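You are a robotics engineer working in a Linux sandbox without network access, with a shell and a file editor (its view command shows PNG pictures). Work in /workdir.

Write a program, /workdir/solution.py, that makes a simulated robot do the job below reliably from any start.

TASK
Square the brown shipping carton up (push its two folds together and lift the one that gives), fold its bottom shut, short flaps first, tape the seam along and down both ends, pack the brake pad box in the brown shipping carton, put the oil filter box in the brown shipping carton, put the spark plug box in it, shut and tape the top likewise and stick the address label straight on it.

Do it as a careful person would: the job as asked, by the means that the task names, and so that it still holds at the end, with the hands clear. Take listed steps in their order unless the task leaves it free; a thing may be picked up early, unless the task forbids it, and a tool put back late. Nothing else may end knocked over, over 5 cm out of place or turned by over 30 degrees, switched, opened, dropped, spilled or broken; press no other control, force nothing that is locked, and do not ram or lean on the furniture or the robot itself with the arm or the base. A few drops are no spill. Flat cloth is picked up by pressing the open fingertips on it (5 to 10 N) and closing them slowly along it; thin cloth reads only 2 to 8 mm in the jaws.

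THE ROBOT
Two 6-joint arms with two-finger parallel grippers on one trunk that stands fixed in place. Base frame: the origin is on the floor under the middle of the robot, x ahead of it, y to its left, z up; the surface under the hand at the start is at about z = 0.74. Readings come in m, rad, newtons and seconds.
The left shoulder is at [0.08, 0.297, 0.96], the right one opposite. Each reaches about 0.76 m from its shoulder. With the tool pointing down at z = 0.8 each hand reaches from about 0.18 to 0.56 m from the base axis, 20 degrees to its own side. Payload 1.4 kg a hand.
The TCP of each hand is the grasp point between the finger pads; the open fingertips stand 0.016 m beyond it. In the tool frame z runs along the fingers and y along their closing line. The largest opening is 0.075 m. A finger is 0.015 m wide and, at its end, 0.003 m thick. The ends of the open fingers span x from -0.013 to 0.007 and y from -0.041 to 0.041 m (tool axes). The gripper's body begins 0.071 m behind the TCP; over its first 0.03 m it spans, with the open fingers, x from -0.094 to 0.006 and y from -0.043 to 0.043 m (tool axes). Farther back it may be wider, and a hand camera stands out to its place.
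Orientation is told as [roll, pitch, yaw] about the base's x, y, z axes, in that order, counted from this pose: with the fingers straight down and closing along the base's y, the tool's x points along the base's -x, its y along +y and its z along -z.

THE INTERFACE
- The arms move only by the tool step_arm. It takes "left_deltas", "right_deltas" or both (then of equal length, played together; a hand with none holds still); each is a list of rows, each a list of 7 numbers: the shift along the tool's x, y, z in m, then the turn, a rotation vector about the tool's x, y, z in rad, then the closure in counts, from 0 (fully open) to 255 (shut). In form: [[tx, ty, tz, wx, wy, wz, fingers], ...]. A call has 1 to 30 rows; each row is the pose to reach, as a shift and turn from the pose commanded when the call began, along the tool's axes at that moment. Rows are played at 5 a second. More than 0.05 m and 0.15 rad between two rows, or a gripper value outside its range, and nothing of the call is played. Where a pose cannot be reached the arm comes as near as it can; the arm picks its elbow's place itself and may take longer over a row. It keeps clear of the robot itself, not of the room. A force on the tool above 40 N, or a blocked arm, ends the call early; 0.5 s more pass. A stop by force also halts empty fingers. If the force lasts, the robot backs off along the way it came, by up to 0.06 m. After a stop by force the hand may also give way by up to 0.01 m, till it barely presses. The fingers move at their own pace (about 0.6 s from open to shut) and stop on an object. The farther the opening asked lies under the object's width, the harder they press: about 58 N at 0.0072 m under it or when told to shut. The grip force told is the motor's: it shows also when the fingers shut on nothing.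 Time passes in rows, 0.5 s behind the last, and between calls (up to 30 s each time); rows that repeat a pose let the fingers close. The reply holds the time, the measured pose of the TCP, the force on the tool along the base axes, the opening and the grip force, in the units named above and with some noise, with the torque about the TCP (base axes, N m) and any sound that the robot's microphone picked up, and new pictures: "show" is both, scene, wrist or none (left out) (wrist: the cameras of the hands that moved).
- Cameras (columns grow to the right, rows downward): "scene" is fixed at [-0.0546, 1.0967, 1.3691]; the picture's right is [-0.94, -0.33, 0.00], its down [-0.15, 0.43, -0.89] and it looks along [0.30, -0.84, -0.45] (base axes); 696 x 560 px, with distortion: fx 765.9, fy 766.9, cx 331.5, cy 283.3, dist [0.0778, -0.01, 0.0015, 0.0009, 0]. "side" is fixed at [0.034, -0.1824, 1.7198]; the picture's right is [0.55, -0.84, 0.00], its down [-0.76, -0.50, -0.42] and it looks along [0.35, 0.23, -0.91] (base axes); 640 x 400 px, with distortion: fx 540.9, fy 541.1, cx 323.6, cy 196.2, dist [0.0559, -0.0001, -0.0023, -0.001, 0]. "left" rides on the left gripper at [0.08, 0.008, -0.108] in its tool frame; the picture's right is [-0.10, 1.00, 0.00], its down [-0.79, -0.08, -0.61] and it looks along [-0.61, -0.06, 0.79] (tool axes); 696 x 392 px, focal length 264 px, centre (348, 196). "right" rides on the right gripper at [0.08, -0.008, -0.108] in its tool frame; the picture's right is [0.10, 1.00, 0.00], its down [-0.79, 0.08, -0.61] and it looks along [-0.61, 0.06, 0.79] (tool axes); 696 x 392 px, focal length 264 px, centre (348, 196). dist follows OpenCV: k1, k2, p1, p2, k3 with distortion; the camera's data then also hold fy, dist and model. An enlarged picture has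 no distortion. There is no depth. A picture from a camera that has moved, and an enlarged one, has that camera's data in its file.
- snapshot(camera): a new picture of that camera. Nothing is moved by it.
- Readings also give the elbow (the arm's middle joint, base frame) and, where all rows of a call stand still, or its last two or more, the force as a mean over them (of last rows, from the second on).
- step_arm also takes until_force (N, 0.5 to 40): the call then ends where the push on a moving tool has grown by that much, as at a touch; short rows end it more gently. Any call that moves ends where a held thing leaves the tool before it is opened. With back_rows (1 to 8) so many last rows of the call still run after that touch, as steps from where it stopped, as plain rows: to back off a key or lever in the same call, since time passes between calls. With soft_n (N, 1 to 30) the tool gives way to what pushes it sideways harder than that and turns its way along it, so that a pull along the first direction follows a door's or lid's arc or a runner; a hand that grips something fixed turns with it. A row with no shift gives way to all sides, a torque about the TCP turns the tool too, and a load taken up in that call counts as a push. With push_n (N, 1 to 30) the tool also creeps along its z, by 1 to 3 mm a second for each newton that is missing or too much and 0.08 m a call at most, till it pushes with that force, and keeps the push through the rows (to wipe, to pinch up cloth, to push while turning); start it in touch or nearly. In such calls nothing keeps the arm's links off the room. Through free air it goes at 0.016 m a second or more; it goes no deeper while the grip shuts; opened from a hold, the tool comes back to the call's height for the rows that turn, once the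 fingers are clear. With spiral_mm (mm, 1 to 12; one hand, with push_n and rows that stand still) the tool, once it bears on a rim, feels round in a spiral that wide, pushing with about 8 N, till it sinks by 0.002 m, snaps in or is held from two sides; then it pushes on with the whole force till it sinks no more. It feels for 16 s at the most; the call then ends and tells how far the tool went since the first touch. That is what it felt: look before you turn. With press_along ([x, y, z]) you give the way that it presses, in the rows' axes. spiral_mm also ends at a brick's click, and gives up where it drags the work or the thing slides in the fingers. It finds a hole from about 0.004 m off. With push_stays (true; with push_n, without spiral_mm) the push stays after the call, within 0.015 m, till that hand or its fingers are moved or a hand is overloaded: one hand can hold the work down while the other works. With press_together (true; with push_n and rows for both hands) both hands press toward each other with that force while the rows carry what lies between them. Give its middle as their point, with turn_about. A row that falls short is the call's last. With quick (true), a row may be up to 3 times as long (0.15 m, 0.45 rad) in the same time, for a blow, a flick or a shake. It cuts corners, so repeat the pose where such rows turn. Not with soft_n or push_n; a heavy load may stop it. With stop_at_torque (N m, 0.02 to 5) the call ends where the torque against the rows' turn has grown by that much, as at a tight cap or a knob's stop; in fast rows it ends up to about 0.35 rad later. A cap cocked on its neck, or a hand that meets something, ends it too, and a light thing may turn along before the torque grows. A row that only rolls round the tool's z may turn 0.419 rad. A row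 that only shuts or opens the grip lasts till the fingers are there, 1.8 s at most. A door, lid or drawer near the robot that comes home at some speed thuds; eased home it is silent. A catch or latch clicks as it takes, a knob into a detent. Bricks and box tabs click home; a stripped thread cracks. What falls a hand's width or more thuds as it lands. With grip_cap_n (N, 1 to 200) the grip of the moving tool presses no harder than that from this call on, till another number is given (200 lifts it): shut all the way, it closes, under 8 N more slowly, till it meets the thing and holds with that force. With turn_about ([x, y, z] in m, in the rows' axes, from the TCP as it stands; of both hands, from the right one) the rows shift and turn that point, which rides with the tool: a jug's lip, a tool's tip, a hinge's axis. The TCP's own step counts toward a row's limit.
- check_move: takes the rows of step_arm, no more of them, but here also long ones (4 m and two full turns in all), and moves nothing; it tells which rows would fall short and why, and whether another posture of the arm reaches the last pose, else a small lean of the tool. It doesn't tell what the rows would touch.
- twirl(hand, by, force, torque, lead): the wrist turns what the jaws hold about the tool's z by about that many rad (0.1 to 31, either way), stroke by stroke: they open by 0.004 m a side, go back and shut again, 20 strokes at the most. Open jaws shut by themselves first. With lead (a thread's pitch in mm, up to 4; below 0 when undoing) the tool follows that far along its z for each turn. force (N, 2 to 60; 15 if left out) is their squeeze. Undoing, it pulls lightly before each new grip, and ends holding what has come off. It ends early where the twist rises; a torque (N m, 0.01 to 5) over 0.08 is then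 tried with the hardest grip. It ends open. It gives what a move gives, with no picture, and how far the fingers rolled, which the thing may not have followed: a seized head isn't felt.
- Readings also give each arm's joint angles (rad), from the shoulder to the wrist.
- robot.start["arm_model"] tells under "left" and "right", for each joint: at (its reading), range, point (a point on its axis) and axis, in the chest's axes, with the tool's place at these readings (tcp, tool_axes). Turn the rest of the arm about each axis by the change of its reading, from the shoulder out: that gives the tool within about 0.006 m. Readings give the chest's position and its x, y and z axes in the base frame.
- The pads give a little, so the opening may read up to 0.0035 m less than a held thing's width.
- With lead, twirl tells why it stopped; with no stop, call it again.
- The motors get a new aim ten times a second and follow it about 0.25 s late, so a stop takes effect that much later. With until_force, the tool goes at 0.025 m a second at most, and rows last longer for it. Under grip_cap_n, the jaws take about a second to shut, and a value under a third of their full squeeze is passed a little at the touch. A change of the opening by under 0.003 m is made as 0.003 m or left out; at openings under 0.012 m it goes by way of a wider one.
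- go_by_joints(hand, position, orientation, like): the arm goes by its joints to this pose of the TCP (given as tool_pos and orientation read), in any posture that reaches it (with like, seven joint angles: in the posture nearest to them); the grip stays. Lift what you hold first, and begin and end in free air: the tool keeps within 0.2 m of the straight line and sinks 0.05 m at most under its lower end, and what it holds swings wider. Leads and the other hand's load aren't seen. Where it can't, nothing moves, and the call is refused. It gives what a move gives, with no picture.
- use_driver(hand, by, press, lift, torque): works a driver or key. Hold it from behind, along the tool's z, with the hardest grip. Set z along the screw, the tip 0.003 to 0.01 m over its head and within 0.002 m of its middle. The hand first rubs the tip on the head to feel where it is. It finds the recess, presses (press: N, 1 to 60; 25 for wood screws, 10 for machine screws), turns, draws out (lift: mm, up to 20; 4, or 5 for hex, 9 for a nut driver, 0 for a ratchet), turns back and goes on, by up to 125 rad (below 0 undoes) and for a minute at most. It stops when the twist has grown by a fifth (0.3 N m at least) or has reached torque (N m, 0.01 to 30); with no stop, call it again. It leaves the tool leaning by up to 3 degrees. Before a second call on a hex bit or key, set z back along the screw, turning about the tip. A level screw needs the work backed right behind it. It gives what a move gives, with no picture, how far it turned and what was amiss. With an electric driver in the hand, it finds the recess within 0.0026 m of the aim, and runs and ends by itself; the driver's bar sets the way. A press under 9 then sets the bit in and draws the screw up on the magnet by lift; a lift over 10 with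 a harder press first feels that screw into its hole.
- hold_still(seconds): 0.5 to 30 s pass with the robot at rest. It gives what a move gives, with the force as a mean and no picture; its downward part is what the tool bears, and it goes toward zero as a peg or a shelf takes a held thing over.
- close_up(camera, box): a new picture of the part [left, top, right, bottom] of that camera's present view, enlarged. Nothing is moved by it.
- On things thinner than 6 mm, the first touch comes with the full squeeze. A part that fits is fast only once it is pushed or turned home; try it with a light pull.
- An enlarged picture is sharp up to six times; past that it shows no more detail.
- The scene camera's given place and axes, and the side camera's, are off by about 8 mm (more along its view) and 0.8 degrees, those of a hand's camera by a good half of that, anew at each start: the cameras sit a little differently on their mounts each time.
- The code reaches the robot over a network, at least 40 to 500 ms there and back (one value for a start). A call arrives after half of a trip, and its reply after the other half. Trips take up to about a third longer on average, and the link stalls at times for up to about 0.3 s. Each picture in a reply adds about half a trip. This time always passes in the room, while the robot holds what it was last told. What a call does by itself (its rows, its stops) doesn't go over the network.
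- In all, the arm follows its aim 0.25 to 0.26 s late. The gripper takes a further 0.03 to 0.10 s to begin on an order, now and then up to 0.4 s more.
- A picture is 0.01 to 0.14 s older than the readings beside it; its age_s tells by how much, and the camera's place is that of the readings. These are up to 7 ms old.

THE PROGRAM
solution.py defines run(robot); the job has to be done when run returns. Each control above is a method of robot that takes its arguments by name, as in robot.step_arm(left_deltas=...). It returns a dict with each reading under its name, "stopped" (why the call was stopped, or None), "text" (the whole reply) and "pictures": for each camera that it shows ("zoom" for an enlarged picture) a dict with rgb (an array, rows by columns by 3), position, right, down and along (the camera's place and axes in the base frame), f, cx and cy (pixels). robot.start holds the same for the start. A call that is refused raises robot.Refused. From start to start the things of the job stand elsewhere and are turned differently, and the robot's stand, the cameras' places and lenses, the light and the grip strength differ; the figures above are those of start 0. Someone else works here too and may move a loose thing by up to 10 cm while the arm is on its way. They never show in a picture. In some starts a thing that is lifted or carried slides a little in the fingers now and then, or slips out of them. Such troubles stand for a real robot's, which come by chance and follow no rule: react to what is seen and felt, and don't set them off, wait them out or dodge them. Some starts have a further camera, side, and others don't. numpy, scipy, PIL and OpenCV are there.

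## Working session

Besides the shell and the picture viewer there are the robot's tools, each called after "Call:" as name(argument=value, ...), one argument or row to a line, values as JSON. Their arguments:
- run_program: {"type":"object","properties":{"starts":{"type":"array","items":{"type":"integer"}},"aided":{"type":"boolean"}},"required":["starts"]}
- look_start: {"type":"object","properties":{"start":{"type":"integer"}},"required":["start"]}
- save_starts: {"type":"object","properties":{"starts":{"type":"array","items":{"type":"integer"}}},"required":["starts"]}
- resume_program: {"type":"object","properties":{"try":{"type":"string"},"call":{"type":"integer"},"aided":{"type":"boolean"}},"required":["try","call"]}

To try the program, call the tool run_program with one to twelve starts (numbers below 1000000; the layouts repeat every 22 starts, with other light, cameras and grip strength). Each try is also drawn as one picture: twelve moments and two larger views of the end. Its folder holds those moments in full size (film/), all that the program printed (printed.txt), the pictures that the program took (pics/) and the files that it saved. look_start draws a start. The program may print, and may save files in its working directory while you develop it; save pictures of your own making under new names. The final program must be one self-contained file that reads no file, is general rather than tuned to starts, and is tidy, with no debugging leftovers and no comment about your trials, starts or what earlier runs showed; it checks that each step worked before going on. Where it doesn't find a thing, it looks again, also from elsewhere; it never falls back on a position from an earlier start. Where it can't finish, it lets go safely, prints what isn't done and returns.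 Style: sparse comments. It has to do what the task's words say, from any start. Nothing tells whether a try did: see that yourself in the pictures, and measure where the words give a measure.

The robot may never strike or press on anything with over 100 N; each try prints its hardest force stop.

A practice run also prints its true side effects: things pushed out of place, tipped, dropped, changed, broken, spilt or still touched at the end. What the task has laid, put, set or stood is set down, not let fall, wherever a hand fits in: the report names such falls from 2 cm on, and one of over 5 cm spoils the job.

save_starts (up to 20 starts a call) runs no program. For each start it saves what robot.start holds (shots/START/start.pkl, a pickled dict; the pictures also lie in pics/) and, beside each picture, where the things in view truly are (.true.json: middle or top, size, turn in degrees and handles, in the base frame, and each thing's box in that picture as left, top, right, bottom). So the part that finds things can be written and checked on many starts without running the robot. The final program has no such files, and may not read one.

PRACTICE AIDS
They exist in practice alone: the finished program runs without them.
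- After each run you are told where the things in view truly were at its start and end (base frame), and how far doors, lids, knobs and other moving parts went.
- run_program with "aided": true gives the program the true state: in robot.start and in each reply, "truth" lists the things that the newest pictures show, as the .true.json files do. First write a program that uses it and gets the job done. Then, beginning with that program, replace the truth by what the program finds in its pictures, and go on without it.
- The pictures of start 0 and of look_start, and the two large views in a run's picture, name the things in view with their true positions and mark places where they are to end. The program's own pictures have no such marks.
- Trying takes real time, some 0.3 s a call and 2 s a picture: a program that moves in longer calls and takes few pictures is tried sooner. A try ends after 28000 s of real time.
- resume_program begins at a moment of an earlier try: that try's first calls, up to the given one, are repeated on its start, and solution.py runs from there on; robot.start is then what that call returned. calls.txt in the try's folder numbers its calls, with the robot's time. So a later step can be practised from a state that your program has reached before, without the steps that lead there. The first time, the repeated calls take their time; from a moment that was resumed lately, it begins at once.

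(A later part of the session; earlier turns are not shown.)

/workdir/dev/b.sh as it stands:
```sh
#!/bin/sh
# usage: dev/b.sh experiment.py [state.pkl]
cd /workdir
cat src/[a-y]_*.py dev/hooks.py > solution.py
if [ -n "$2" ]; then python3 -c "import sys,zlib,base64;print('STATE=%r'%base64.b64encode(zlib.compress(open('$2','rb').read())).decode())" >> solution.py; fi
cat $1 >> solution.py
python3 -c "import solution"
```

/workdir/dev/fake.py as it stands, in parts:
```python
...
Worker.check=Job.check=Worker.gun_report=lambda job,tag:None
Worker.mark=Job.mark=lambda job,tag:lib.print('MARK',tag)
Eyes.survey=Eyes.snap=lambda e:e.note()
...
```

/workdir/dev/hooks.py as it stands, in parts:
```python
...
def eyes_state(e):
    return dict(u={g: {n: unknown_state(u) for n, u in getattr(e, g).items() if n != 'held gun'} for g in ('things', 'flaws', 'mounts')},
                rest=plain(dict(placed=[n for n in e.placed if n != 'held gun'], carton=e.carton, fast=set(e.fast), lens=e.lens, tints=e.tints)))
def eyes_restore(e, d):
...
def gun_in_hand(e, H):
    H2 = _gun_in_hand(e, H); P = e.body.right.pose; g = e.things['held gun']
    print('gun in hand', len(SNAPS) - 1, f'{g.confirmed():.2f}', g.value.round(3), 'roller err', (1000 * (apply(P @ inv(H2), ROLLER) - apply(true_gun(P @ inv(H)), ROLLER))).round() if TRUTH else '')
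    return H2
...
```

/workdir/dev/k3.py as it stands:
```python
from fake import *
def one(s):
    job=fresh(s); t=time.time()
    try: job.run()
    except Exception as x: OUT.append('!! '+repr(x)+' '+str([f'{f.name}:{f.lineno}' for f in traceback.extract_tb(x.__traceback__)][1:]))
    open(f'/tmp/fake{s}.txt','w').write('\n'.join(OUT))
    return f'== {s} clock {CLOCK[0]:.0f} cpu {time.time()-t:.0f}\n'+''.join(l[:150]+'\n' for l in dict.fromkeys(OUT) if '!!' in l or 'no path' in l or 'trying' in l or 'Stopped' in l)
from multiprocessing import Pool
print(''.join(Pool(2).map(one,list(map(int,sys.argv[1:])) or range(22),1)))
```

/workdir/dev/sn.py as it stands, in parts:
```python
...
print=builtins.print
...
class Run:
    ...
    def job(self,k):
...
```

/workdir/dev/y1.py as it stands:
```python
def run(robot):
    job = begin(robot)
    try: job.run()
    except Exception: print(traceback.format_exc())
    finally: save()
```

Call:
run_program(
  starts=[2,14,16,5,20,6],
  aided=true,
)

```text
start 2: the program ran to its end; ended at 49 s after 34 calls; force stops 0; side effects: none; picture: runs/054_start2/film.png
truly, at the start (base frame, m): brown shipping carton middle [0.502, 0.044, 0.742], turned -92.0 degrees; brake pad box middle [0.478, 0.267, 0.754], turned 5.0 degrees; brown shipping carton inside top [0.457, 0.046, 0.818], turned -92.0 degrees; oil filter box middle [0.681, 0.178, 0.761], turned -159.0 degrees; spark plug box middle [0.401, 0.404, 0.752], turned -125.0 degrees; address label middle [0.585, -0.314, 0.815], turned -92.0 degrees; brown shipping carton left bottom flap middle [0.418, 0.077, 0.748], turned to 0.0 degrees (shut 90.0, open 0.0); brown shipping carton front bottom flap middle [0.413, 0.047, 0.742], turned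 to 0.0 degrees (shut 90.0, open 0.0); brown shipping carton back bottom flap middle [0.408, -0.103, 0.751], turned to 0.0 degrees (shut 90.0, open 0.0); brown shipping carton left wall middle [0.503, 0.074, 0.748], turned to 2.0 degrees (shut 90.0, open 0.0); brown shipping carton right bottom flap middle [0.411, -0.133, 0.744], turned to -0.0 degrees (shut 90.0, open 0.0); brown shipping carton back wall middle [0.497, -0.106, 0.751], turned to 178.0 degrees (shut 90.0, open 0.0); brown shipping carton left top flap middle [0.587, 0.071, 0.748], turned to 0.0 degrees (shut 90.0, open 0.0); brown shipping carton front top flap middle [0.59, 0.041, 0.742], turned to 0.0 degrees (shut 90.0, open 0.0); brown shipping carton back top flap middle [0.585, -0.109, 0.751], turned to 0.0 degrees (shut 90.0, open 0.0)
truly, at the end (base frame, m): brown shipping carton middle [0.502, 0.044, 0.742], turned -92.0 degrees; brake pad box middle [0.478, 0.267, 0.754], turned 5.0 degrees; brown shipping carton inside top [0.457, 0.046, 0.818], turned -92.0 degrees; oil filter box middle [0.681, 0.178, 0.761], turned -159.0 degrees; spark plug box middle [0.401, 0.404, 0.752], turned -125.0 degrees; address label middle [0.585, -0.314, 0.815], turned -92.0 degrees; red tape gun middle [0.519, -0.436, 0.769], turned -2.0 degrees; label feeder middle [0.611, -0.315, 0.777], turned -92.0 degrees; brown shipping carton left bottom flap middle [0.418, 0.077, 0.748], turned to 0.0 degrees (shut 90.0, open 0.0); brown shipping carton front bottom flap middle [0.413, 0.047, 0.742], turned to 0.0 degrees (shut 90.0, open 0.0); brown shipping carton left wall middle [0.503, 0.074, 0.748], turned to 2.0 degrees (shut 90.0, open 0.0); brown shipping carton left top flap middle [0.587, 0.071, 0.748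], turned to 0.0 degrees (shut 90.0, open 0.0); brown shipping carton right wall middle [0.496, -0.136, 0.744], turned to 2.0 degrees (shut 90.0, open 0.0); brown shipping carton right bottom flap middle [0.411, -0.133, 0.744], turned to -0.0 degrees (shut 90.0, open 0.0); brown shipping carton front top flap middle [0.59, 0.041, 0.742], turned to 0.0 degrees (shut 90.0, open 0.0); brown shipping carton right top flap middle [0.58, -0.139, 0.744], turned to -0.0 degrees (shut 90.0, open 0.0)
truly, parts that move: brown shipping carton left bottom flap turns from 90 (shut) to 0 (open) degrees: 0 at the start, 0 to 0 on the way, 0 at the end; brown shipping carton front bottom flap turns from 90 (shut) to 0 (open) degrees: 0 at the start, 0 to 0 on the way, 0 at the end; brown shipping carton back bottom flap turns from 90 (shut) to 0 (open) degrees: 0 at the start, 0 to 0 on the way, 0 at the end; brown shipping carton left wall turns from 90 (shut) to 0 (open) degrees: 2 at the start, 2 to 2 on the way, 2 at the end; brown shipping carton right bottom flap turns from 90 (shut) to 0 (open) degrees: -0 at the start, -0 to -0 on the way, -0 at the end; brown shipping carton back wall turns from 90 (shut) to 0 (open) degrees: 178 at the start, 178 to 178 on the way, 178 at the end; brown shipping carton left top flap turns from 90 (shut) to 0 (open) degrees: 0 at the start, 0 to 0 on the way, 0 at the end; brown shipping carton front top flap turns from 90 (shut) to 0 (open) degrees: 0 at the start, 0 to 0 on the way, 0 at the end
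[] =set(e.fast), lens=e.lens, tints=e.tints)))
                                                                                               ^^^^^^
AttributeError: 'Eyes' object has no attribute 'fast'

start 14: the program ran to its end; ended at 48 s after 31 calls; force stops 0; side effects: none; picture: runs/054_start14/film.png
truly, at the start (base frame, m): brown shipping carton middle [0.303, -0.039, 0.742], turned -87.0 degrees; brake pad box middle [0.304, 0.163, 0.754], turned 123.0 degrees; brown shipping carton inside top [0.259, -0.041, 0.818], turned -87.0 degrees; oil filter box middle [0.45, 0.183, 0.761], turned -128.0 degrees; spark plug box middle [0.322, 0.319, 0.752], turned -81.0 degrees; address label middle [0.386, -0.36, 0.815], turned -107.0 degrees; brown shipping carton back wall middle [0.311, -0.188, 0.751], turned to 178.0 degrees (shut 90.0, open 0.0); brown shipping carton back bottom flap middle [0.222, -0.193, 0.751], turned to 0.0 degrees (shut 90.0, open 0.0); brown shipping carton back top flap middle [0.4, -0.184, 0.751], turned to 0.0 degrees (shut 90.0, open 0.0); brown shipping carton left wall middle [0.302, -0.009, 0.748], turned to 2.0 degrees (shut 90.0, open 0.0); brown shipping carton front bottom flap middle [0.215, -0.043, 0.742], turned to 0.0 degrees (shut 90.0, open 0.0); brown shipping carton front top flap middle [0.392, -0.034, 0.742], turned to 0.0 degrees (shut 90.0, open 0.0); brown shipping carton left bottom flap middle [0.217, -0.013, 0.748], turned to 0.0 degrees (shut 90.0, open 0.0); brown shipping carton left top flap middle [0.387, -0.004, 0.748], turned to 0.0 degrees (shut 90.0, open 0.0); label feeder middle [0.411, -0.368, 0.777], turned -107.0 degrees; leaflet middle [0.656, -0.208, 0.873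], turned -94.0 degrees
truly, at the end (base frame, m): brown shipping carton middle [0.303, -0.039, 0.742], turned -87.0 degrees; brake pad box middle [0.304, 0.163, 0.754], turned 123.0 degrees; brown shipping carton inside top [0.259, -0.041, 0.818], turned -87.0 degrees; oil filter box middle [0.45, 0.183, 0.761], turned -128.0 degrees; spark plug box middle [0.322, 0.319, 0.752], turned -81.0 degrees; address label middle [0.386, -0.36, 0.815], turned -107.0 degrees; red tape gun middle [0.406, -0.535, 0.769], turned -5.0 degrees; label feeder middle [0.411, -0.368, 0.777], turned -107.0 degrees; brown shipping carton left top flap middle [0.387, -0.004, 0.748], turned to 0.0 degrees (shut 90.0, open 0.0); brown shipping carton left wall middle [0.302, -0.009, 0.748], turned to 2.0 degrees (shut 90.0, open 0.0); brown shipping carton front top flap middle [0.392, -0.034, 0.742], turned to 0.0 degrees (shut 90.0, open 0.0); brown shipping carton left bottom flap middle [0.217, -0.013, 0.748], turned to 0.0 degrees (shut 90.0, open 0.0); brown shipping carton front bottom flap middle [0.215, -0.043, 0.742], turned to 0.0 degrees (shut 90.0, open 0.0); brown shipping carton right top flap middle [0.397, -0.214, 0.744], turned to -0.0 degrees (shut 90.0, open 0.0); brown shipping carton back wall middle [0.311, -0.188, 0.751], turned to 178.0 degrees (shut 90.0, open 0.0); brown shipping carton back top flap middle [0.4, -0.184, 0.751], turned to 0.0 degrees (shut 90.0, open 0.0)
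truly, parts that move: brown shipping carton back wall turns from 90 (shut) to 0 (open) degrees: 178 at the start, 178 to 178 on the way, 178 at the end; brown shipping carton back bottom flap turns from 90 (shut) to 0 (open) degrees: 0 at the start, 0 to 0 on the way, 0 at the end; brown shipping carton back top flap turns from 90 (shut) to 0 (open) degrees: 0 at the start, 0 to 0 on the way, 0 at the end; brown shipping carton left wall turns from 90 (shut) to 0 (open) degrees: 2 at the start, 2 to 2 on the way, 2 at the end; brown shipping carton front bottom flap turns from 90 (shut) to 0 (open) degrees: 0 at the start, 0 to 0 on the way, 0 at the end; brown shipping carton front top flap turns from 90 (shut) to 0 (open) degrees: 0 at the start, 0 to 0 on the way, 0 at the end; brown shipping carton left bottom flap turns from 90 (shut) to 0 (open) degrees: 0 at the start, 0 to 0 on the way, 0 at the end; brown shipping carton left top flap turns from 90 (shut) to 0 (open) degrees: 0 at the start, 0 to 0 on the way, 0 at the end
[] =set(e.fast), lens=e.lens, tints=e.tints)))
                                                                                               ^^^^^^
AttributeError: 'Eyes' object has no attribute 'fast'

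start 16: the program ran to its end; ended at 46 s after 33 calls; force stops 0; side effects: none; picture: runs/054_start16/film.png
truly, at the start (base frame, m): brown shipping carton middle [0.418, 0.034, 0.742], turned -76.0 degrees; brake pad box middle [0.39, 0.229, 0.754], turned 144.0 degrees; brown shipping carton inside top [0.375, 0.023, 0.818], turned -76.0 degrees; oil filter box middle [0.636, -0.092, 0.761], turned 138.0 degrees; spark plug box middle [0.594, 0.152, 0.752], turned -113.0 degrees; address label middle [0.505, -0.283, 0.815], turned -91.0 degrees; brown shipping carton back bottom flap middle [0.369, -0.133, 0.751], turned to 0.0 degrees (shut 90.0, open 0.0); brown shipping carton left bottom flap middle [0.328, 0.043, 0.748], turned to 0.0 degrees (shut 90.0, open 0.0); brown shipping carton left wall middle [0.41, 0.063, 0.748], turned to 2.0 degrees (shut 90.0, open 0.0); brown shipping carton front bottom flap middle [0.332, 0.012, 0.742], turned to 0.0 degrees (shut 90.0, open 0.0); brown shipping carton back wall middle [0.455, -0.111, 0.751], turned to 178.0 degrees (shut 90.0, open 0.0); brown shipping carton left top flap middle [0.493, 0.084, 0.748], turned to 0.0 degrees (shut 90.0, open 0.0); brown shipping carton front top flap middle [0.504, 0.056, 0.742], turned to 0.0 degrees (shut 90.0, open 0.0); brown shipping carton back top flap middle [0.541, -0.089, 0.751], turned to 0.0 degrees (shut 90.0, open 0.0); label feeder middle [0.531, -0.283, 0.777], turned -91.0 degrees
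truly, at the end (base frame, m): brown shipping carton middle [0.418, 0.034, 0.742], turned -76.0 degrees; brake pad box middle [0.39, 0.229, 0.754], turned 144.0 degrees; brown shipping carton inside top [0.375, 0.023, 0.818], turned -76.0 degrees; oil filter box middle [0.636, -0.092, 0.761], turned 138.0 degrees; spark plug box middle [0.594, 0.152, 0.752], turned -113.0 degrees; address label middle [0.505, -0.283, 0.815], turned -91.0 degrees; red tape gun middle [0.571, -0.472, 0.769], turned -16.0 degrees; label feeder middle [0.531, -0.283, 0.777], turned -91.0 degrees; brown shipping carton left wall middle [0.41, 0.063, 0.748], turned to 2.0 degrees (shut 90.0, open 0.0); brown shipping carton left bottom flap middle [0.328, 0.043, 0.748], turned to 0.0 degrees (shut 90.0, open 0.0); brown shipping carton left top flap middle [0.493, 0.084, 0.748], turned to 0.0 degrees (shut 90.0, open 0.0); brown shipping carton front bottom flap middle [0.332, 0.012, 0.742], turned to 0.0 degrees (shut 90.0, open 0.0); brown shipping carton front top flap middle [0.504, 0.056, 0.742], turned to 0.0 degrees (shut 90.0, open 0.0); brown shipping carton back wall middle [0.455, -0.111, 0.751], turned to 178.0 degrees (shut 90.0, open 0.0); brown shipping carton back bottom flap middle [0.369, -0.133, 0.751], turned to 0.0 degrees (shut 90.0, open 0.0); brown shipping carton back top flap middle [0.541, -0.089, 0.751], turned to 0.0 degrees (shut 90.0, open 0.0)
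truly, parts that move: brown shipping carton back bottom flap turns from 90 (shut) to 0 (open) degrees: 0 at the start, 0 to 0 on the way, 0 at the end; brown shipping carton left bottom flap turns from 90 (shut) to 0 (open) degrees: 0 at the start, 0 to 0 on the way, 0 at the end; brown shipping carton left wall turns from 90 (shut) to 0 (open) degrees: 2 at the start, 2 to 2 on the way, 2 at the end; brown shipping carton front bottom flap turns from 90 (shut) to 0 (open) degrees: 0 at the start, 0 to 0 on the way, 0 at the end; brown shipping carton back wall turns from 90 (shut) to 0 (open) degrees: 178 at the start, 178 to 178 on the way, 178 at the end; brown shipping carton left top flap turns from 90 (shut) to 0 (open) degrees: 0 at the start, 0 to 0 on the way, 0 at the end; brown shipping carton front top flap turns from 90 (shut) to 0 (open) degrees: 0 at the start, 0 to 0 on the way, 0 at the end; brown shipping carton back top flap turns from 90 (shut) to 0 (open) degrees: 0 at the start, 0 to 0 on the way, 0 at the end
[] =set(e.fast), lens=e.lens, tints=e.tints)))
                                                                                               ^^^^^^
AttributeError: 'Eyes' object has no attribute 'fast'

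start 5: the program ran to its end; ended at 47 s after 31 calls; force stops 0; side effects: none; picture: runs/054_start5/film.png
truly, at the start (base frame, m): brown shipping carton middle [0.378, 0.035, 0.742], turned -83.0 degrees; brake pad box middle [0.407, 0.219, 0.754], turned 141.0 degrees; brown shipping carton inside top [0.334, 0.029, 0.818], turned -83.0 degrees; oil filter box middle [0.606, 0.286, 0.761], turned 99.0 degrees; spark plug box middle [0.267, 0.338, 0.752], turned 69.0 degrees; address label middle [0.509, -0.316, 0.815], turned -98.0 degrees; brown shipping carton back bottom flap middle [0.309, -0.125, 0.751], turned to 0.0 degrees (shut 90.0, open 0.0); brown shipping carton front bottom flap middle [0.29, 0.023, 0.742], turned to 0.0 degrees (shut 90.0, open 0.0); brown shipping carton left bottom flap middle [0.29, 0.054, 0.748], turned to 0.0 degrees (shut 90.0, open 0.0); brown shipping carton left wall middle [0.374, 0.065, 0.748], turned to 2.0 degrees (shut 90.0, open 0.0); brown shipping carton back wall middle [0.397, -0.114, 0.751], turned to 178.0 degrees (shut 90.0, open 0.0); brown shipping carton left top flap middle [0.458, 0.076, 0.748], turned to 0.0 degrees (shut 90.0, open 0.0); brown shipping carton front top flap middle [0.466, 0.046, 0.742], turned to 0.0 degrees (shut 90.0, open 0.0); brown shipping carton back top flap middle [0.485, -0.102, 0.751], turned to 0.0 degrees (shut 90.0, open 0.0); leaflet middle [0.653, -0.007, 0.873], turned -87.0 degrees; label feeder middle [0.534, -0.319, 0.777], turned -98.0 degrees
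truly, at the end (base frame, m): brown shipping carton middle [0.378, 0.035, 0.742], turned -83.0 degrees; brake pad box middle [0.407, 0.219, 0.754], turned 141.0 degrees; brown shipping carton inside top [0.334, 0.029, 0.818], turned -83.0 degrees; oil filter box middle [0.606, 0.286, 0.761], turned 99.0 degrees; spark plug box middle [0.267, 0.338, 0.752], turned 69.0 degrees; address label middle [0.509, -0.316, 0.815], turned -98.0 degrees; red tape gun middle [0.417, -0.488, 0.769], turned -4.0 degrees; brown shipping carton left wall middle [0.374, 0.065, 0.748], turned to 2.0 degrees (shut 90.0, open 0.0); brown shipping carton left top flap middle [0.458, 0.076, 0.748], turned to 0.0 degrees (shut 90.0, open 0.0); brown shipping carton left bottom flap middle [0.29, 0.054, 0.748], turned to 0.0 degrees (shut 90.0, open 0.0); label feeder middle [0.534, -0.319, 0.777], turned -98.0 degrees; brown shipping carton front top flap middle [0.466, 0.046, 0.742], turned to 0.0 degrees (shut 90.0, open 0.0); brown shipping carton front bottom flap middle [0.29, 0.023, 0.742], turned to 0.0 degrees (shut 90.0, open 0.0); brown shipping carton right wall middle [0.401, -0.144, 0.744], turned to 2.0 degrees (shut 90.0, open 0.0); brown shipping carton back wall middle [0.397, -0.114, 0.751], turned to 178.0 degrees (shut 90.0, open 0.0); leaflet middle [0.653, -0.007, 0.873], turned -87.0 degrees
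truly, parts that move: brown shipping carton back bottom flap turns from 90 (shut) to 0 (open) degrees: 0 at the start, 0 to 0 on the way, 0 at the end; brown shipping carton front bottom flap turns from 90 (shut) to 0 (open) degrees: 0 at the start, 0 to 0 on the way, 0 at the end; brown shipping carton left bottom flap turns from 90 (shut) to 0 (open) degrees: 0 at the start, 0 to 0 on the way, 0 at the end; brown shipping carton left wall turns from 90 (shut) to 0 (open) degrees: 2 at the start, 2 to 2 on the way, 2 at the end; brown shipping carton back wall turns from 90 (shut) to 0 (open) degrees: 178 at the start, 178 to 178 on the way, 178 at the end; brown shipping carton left top flap turns from 90 (shut) to 0 (open) degrees: 0 at the start, 0 to 0 on the way, 0 at the end; brown shipping carton front top flap turns from 90 (shut) to 0 (open) degrees: 0 at the start, 0 to 0 on the way, 0 at the end; brown shipping carton back top flap turns from 90 (shut) to 0 (open) degrees: 0 at the start, 0 to 0 on the way, 0 at the end
[] =set(e.fast), lens=e.lens, tints=e.tints)))
                                                                                               ^^^^^^
AttributeError: 'Eyes' object has no attribute 'fast'

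start 20: the program ran to its end; ended at 56 s after 31 calls; force stops 0; side effects: none; picture: runs/054_start20/film.png
truly, at the start (base frame, m): brown shipping carton middle [0.48, -0.097, 0.742], turned -83.0 degrees; brake pad box middle [0.482, 0.136, 0.754], turned 116.0 degrees; brown shipping carton inside top [0.435, -0.103, 0.818], turned -83.0 degrees; oil filter box middle [0.631, 0.068, 0.761], turned 145.0 degrees; spark plug box middle [0.365, 0.106, 0.752], turned 106.0 degrees; address label middle [0.56, -0.412, 0.815], turned -81.0 degrees; brown shipping carton back bottom flap middle [0.409, -0.257, 0.751], turned to 0.0 degrees (shut 90.0, open 0.0); brown shipping carton front bottom flap middle [0.391, -0.108, 0.742], turned to 0.0 degrees (shut 90.0, open 0.0); brown shipping carton left bottom flap middle [0.392, -0.078, 0.748], turned to 0.0 degrees (shut 90.0, open 0.0); brown shipping carton right bottom flap middle [0.416, -0.286, 0.744], turned to -0.0 degrees (shut 90.0, open 0.0); brown shipping carton back wall middle [0.497, -0.246, 0.751], turned to 178.0 degrees (shut 90.0, open 0.0); brown shipping carton left wall middle [0.476, -0.068, 0.748], turned to 2.0 degrees (shut 90.0, open 0.0); brown shipping carton right wall middle [0.501, -0.276, 0.744], turned to 2.0 degrees (shut 90.0, open 0.0); brown shipping carton back top flap middle [0.585, -0.236, 0.751], turned to 0.0 degrees (shut 90.0, open 0.0); brown shipping carton front top flap middle [0.568, -0.087, 0.742], turned to 0.0 degrees (shut 90.0, open 0.0); brown shipping carton left top flap middle [0.56, -0.058, 0.748], turned to 0.0 degrees (shut 90.0, open 0.0)
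truly, at the end (base frame, m): brown shipping carton middle [0.48, -0.097, 0.742], turned -83.0 degrees; brake pad box middle [0.482, 0.136, 0.754], turned 116.0 degrees; brown shipping carton inside top [0.435, -0.103, 0.818], turned -83.0 degrees; oil filter box middle [0.631, 0.068, 0.761], turned 145.0 degrees; spark plug box middle [0.365, 0.106, 0.752], turned 106.0 degrees; address label middle [0.56, -0.412, 0.815], turned -81.0 degrees; red tape gun middle [0.54, -0.561, 0.769], turned -3.0 degrees; label feeder middle [0.586, -0.408, 0.777], turned -81.0 degrees; brown shipping carton right bottom flap middle [0.416, -0.286, 0.744], turned to -0.0 degrees (shut 90.0, open 0.0); brown shipping carton right wall middle [0.501, -0.276, 0.744], turned to 2.0 degrees (shut 90.0, open 0.0); brown shipping carton back bottom flap middle [0.409, -0.257, 0.751], turned to 0.0 degrees (shut 90.0, open 0.0); brown shipping carton left bottom flap middle [0.392, -0.078, 0.748], turned to 0.0 degrees (shut 90.0, open 0.0); brown shipping carton back wall middle [0.497, -0.246, 0.751], turned to 178.0 degrees (shut 90.0, open 0.0); brown shipping carton left wall middle [0.476, -0.068, 0.748], turned to 2.0 degrees (shut 90.0, open 0.0); brown shipping carton front bottom flap middle [0.391, -0.108, 0.742], turned to 0.0 degrees (shut 90.0, open 0.0); brown shipping carton back top flap middle [0.585, -0.236, 0.751], turned to 0.0 degrees (shut 90.0, open 0.0)
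truly, parts that move: brown shipping carton back bottom flap turns from 90 (shut) to 0 (open) degrees: 0 at the start, 0 to 0 on the way, 0 at the end; brown shipping carton front bottom flap turns from 90 (shut) to 0 (open) degrees: 0 at the start, 0 to 0 on the way, 0 at the end; brown shipping carton left bottom flap turns from 90 (shut) to 0 (open) degrees: 0 at the start, 0 to 0 on the way, 0 at the end; brown shipping carton right bottom flap turns from 90 (shut) to 0 (open) degrees: -0 at the start, -0 to -0 on the way, -0 at the end; brown shipping carton back wall turns from 90 (shut) to 0 (open) degrees: 178 at the start, 178 to 178 on the way, 178 at the end; brown shipping carton left wall turns from 90 (shut) to 0 (open) degrees: 2 at the start, 2 to 2 on the way, 2 at the end; brown shipping carton right wall turns from 90 (shut) to 0 (open) degrees: 2 at the start, 2 to 2 on the way, 2 at the end; brown shipping carton back top flap turns from 90 (shut) to 0 (open) degrees: 0 at the start, 0 to 0 on the way, 0 at the end
[] =set(e.fast), lens=e.lens, tints=e.tints)))
                                                                                               ^^^^^^
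AttributeError: 'Eyes' object has no attribute 'fast'

start 6: the program ran to its end; ended at 44 s after 32 calls; force stops 0; side effects: none; picture: runs/054_start6/film.png
truly, at the start (base frame, m): brown shipping carton middle [0.489, -0.065, 0.742], turned -60.0 degrees; brake pad box middle [0.539, 0.133, 0.754], turned -6.0 degrees; brown shipping carton inside top [0.451, -0.088, 0.818], turned -60.0 degrees; oil filter box middle [0.556, 0.274, 0.761], turned 97.0 degrees; spark plug box middle [0.425, 0.194, 0.752], turned 113.0 degrees; address label middle [0.695, -0.322, 0.815], turned -84.0 degrees; brown shipping carton front bottom flap middle [0.413, -0.11, 0.742], turned to 0.0 degrees (shut 90.0, open 0.0); brown shipping carton left bottom flap middle [0.401, -0.082, 0.748], turned to 0.0 degrees (shut 90.0, open 0.0); brown shipping carton back bottom flap middle [0.489, -0.239, 0.751], turned to 0.0 degrees (shut 90.0, open 0.0); brown shipping carton left wall middle [0.474, -0.039, 0.748], turned to 2.0 degrees (shut 90.0, open 0.0); brown shipping carton right bottom flap middle [0.507, -0.263, 0.744], turned to -0.0 degrees (shut 90.0, open 0.0); brown shipping carton back wall middle [0.565, -0.194, 0.751], turned to 178.0 degrees (shut 90.0, open 0.0); brown shipping carton left top flap middle [0.547, 0.004, 0.748], turned to 0.0 degrees (shut 90.0, open 0.0); brown shipping carton front top flap middle [0.566, -0.02, 0.742], turned to 0.0 degrees (shut 90.0, open 0.0); brown shipping carton back top flap middle [0.642, -0.149, 0.751], turned to 0.0 degrees (shut 90.0, open 0.0); label feeder middle [0.721, -0.319, 0.777], turned -84.0 degrees
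truly, at the end (base frame, m): brown shipping carton middle [0.489, -0.065, 0.742], turned -60.0 degrees; brake pad box middle [0.539, 0.133, 0.754], turned -6.0 degrees; brown shipping carton inside top [0.451, -0.088, 0.818], turned -60.0 degrees; oil filter box middle [0.556, 0.274, 0.761], turned 97.0 degrees; spark plug box middle [0.425, 0.194, 0.752], turned 113.0 degrees; address label middle [0.695, -0.322, 0.815], turned -84.0 degrees; red tape gun middle [0.601, -0.505, 0.769], turned -1.0 degrees; brown shipping carton right bottom flap middle [0.507, -0.263, 0.744], turned to -0.0 degrees (shut 90.0, open 0.0); label feeder middle [0.721, -0.319, 0.777], turned -84.0 degrees; brown shipping carton back bottom flap middle [0.489, -0.239, 0.751], turned to 0.0 degrees (shut 90.0, open 0.0); brown shipping carton right wall middle [0.581, -0.22, 0.744], turned to 2.0 degrees (shut 90.0, open 0.0); brown shipping carton left wall middle [0.474, -0.039, 0.748], turned to 2.0 degrees (shut 90.0, open 0.0); brown shipping carton left top flap middle [0.547, 0.004, 0.748], turned to 0.0 degrees (shut 90.0, open 0.0); brown shipping carton back wall middle [0.565, -0.194, 0.751], turned to 178.0 degrees (shut 90.0, open 0.0); brown shipping carton left bottom flap middle [0.401, -0.082, 0.748], turned to 0.0 degrees (shut 90.0, open 0.0); brown shipping carton front top flap middle [0.566, -0.02, 0.742], turned to 0.0 degrees (shut 90.0, open 0.0)
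truly, parts that move: brown shipping carton front bottom flap turns from 90 (shut) to 0 (open) degrees: 0 at the start, 0 to 0 on the way, 0 at the end; brown shipping carton left bottom flap turns from 90 (shut) to 0 (open) degrees: 0 at the start, 0 to 0 on the way, 0 at the end; brown shipping carton back bottom flap turns from 90 (shut) to 0 (open) degrees: 0 at the start, 0 to 0 on the way, 0 at the end; brown shipping carton left wall turns from 90 (shut) to 0 (open) degrees: 2 at the start, 2 to 2 on the way, 2 at the end; brown shipping carton right bottom flap turns from 90 (shut) to 0 (open) degrees: -0 at the start, -0 to -0 on the way, -0 at the end; brown shipping carton back wall turns from 90 (shut) to 0 (open) degrees: 178 at the start, 178 to 178 on the way, 178 at the end; brown shipping carton left top flap turns from 90 (shut) to 0 (open) degrees: 0 at the start, 0 to 0 on the way, 0 at the end; brown shipping carton front top flap turns from 90 (shut) to 0 (open) degrees: 0 at the start, 0 to 0 on the way, 0 at the end
[] =set(e.fast), lens=e.lens, tints=e.tints)))
                                                                                               ^^^^^^
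AttributeError: 'Eyes' object has no attribute 'fast'
```

```bash
cd /workdir; sed -i 's/fast=set(e.fast)/loose=set(e.loose)/' dev/hooks.py; sed -i "s/lambda job,tag:lib.print('MARK',tag)/lambda job,tag:(lib.print('MARK',tag),JOB[0].eyes.state())/" dev/fake.py; cd dev; python3 k3.py 9; cat > /tmp/t.py <<'E'
import sys; sys.path.insert(0,'/workdir/dev')
from sn import *
R=Run('053_start13'); k=[k for k,s in enumerate(R.snaps) if s['H'] is not None][1]; j=R.job(k); j.eyes.snap=lambda:None; print(j.eyes.gun_in_hand(R.snaps[k]['H'])[:3,3])
E
python3 /tmp/t.py; cd ..; sh dev/b.sh dev/y1.py; python3 -m pyflakes solution.py 2>/dev/null | head; rm -rf runs/054*
```

```text
== 9 clock 808 cpu 10

[ 0.0336 -0.0009  0.0244]
```

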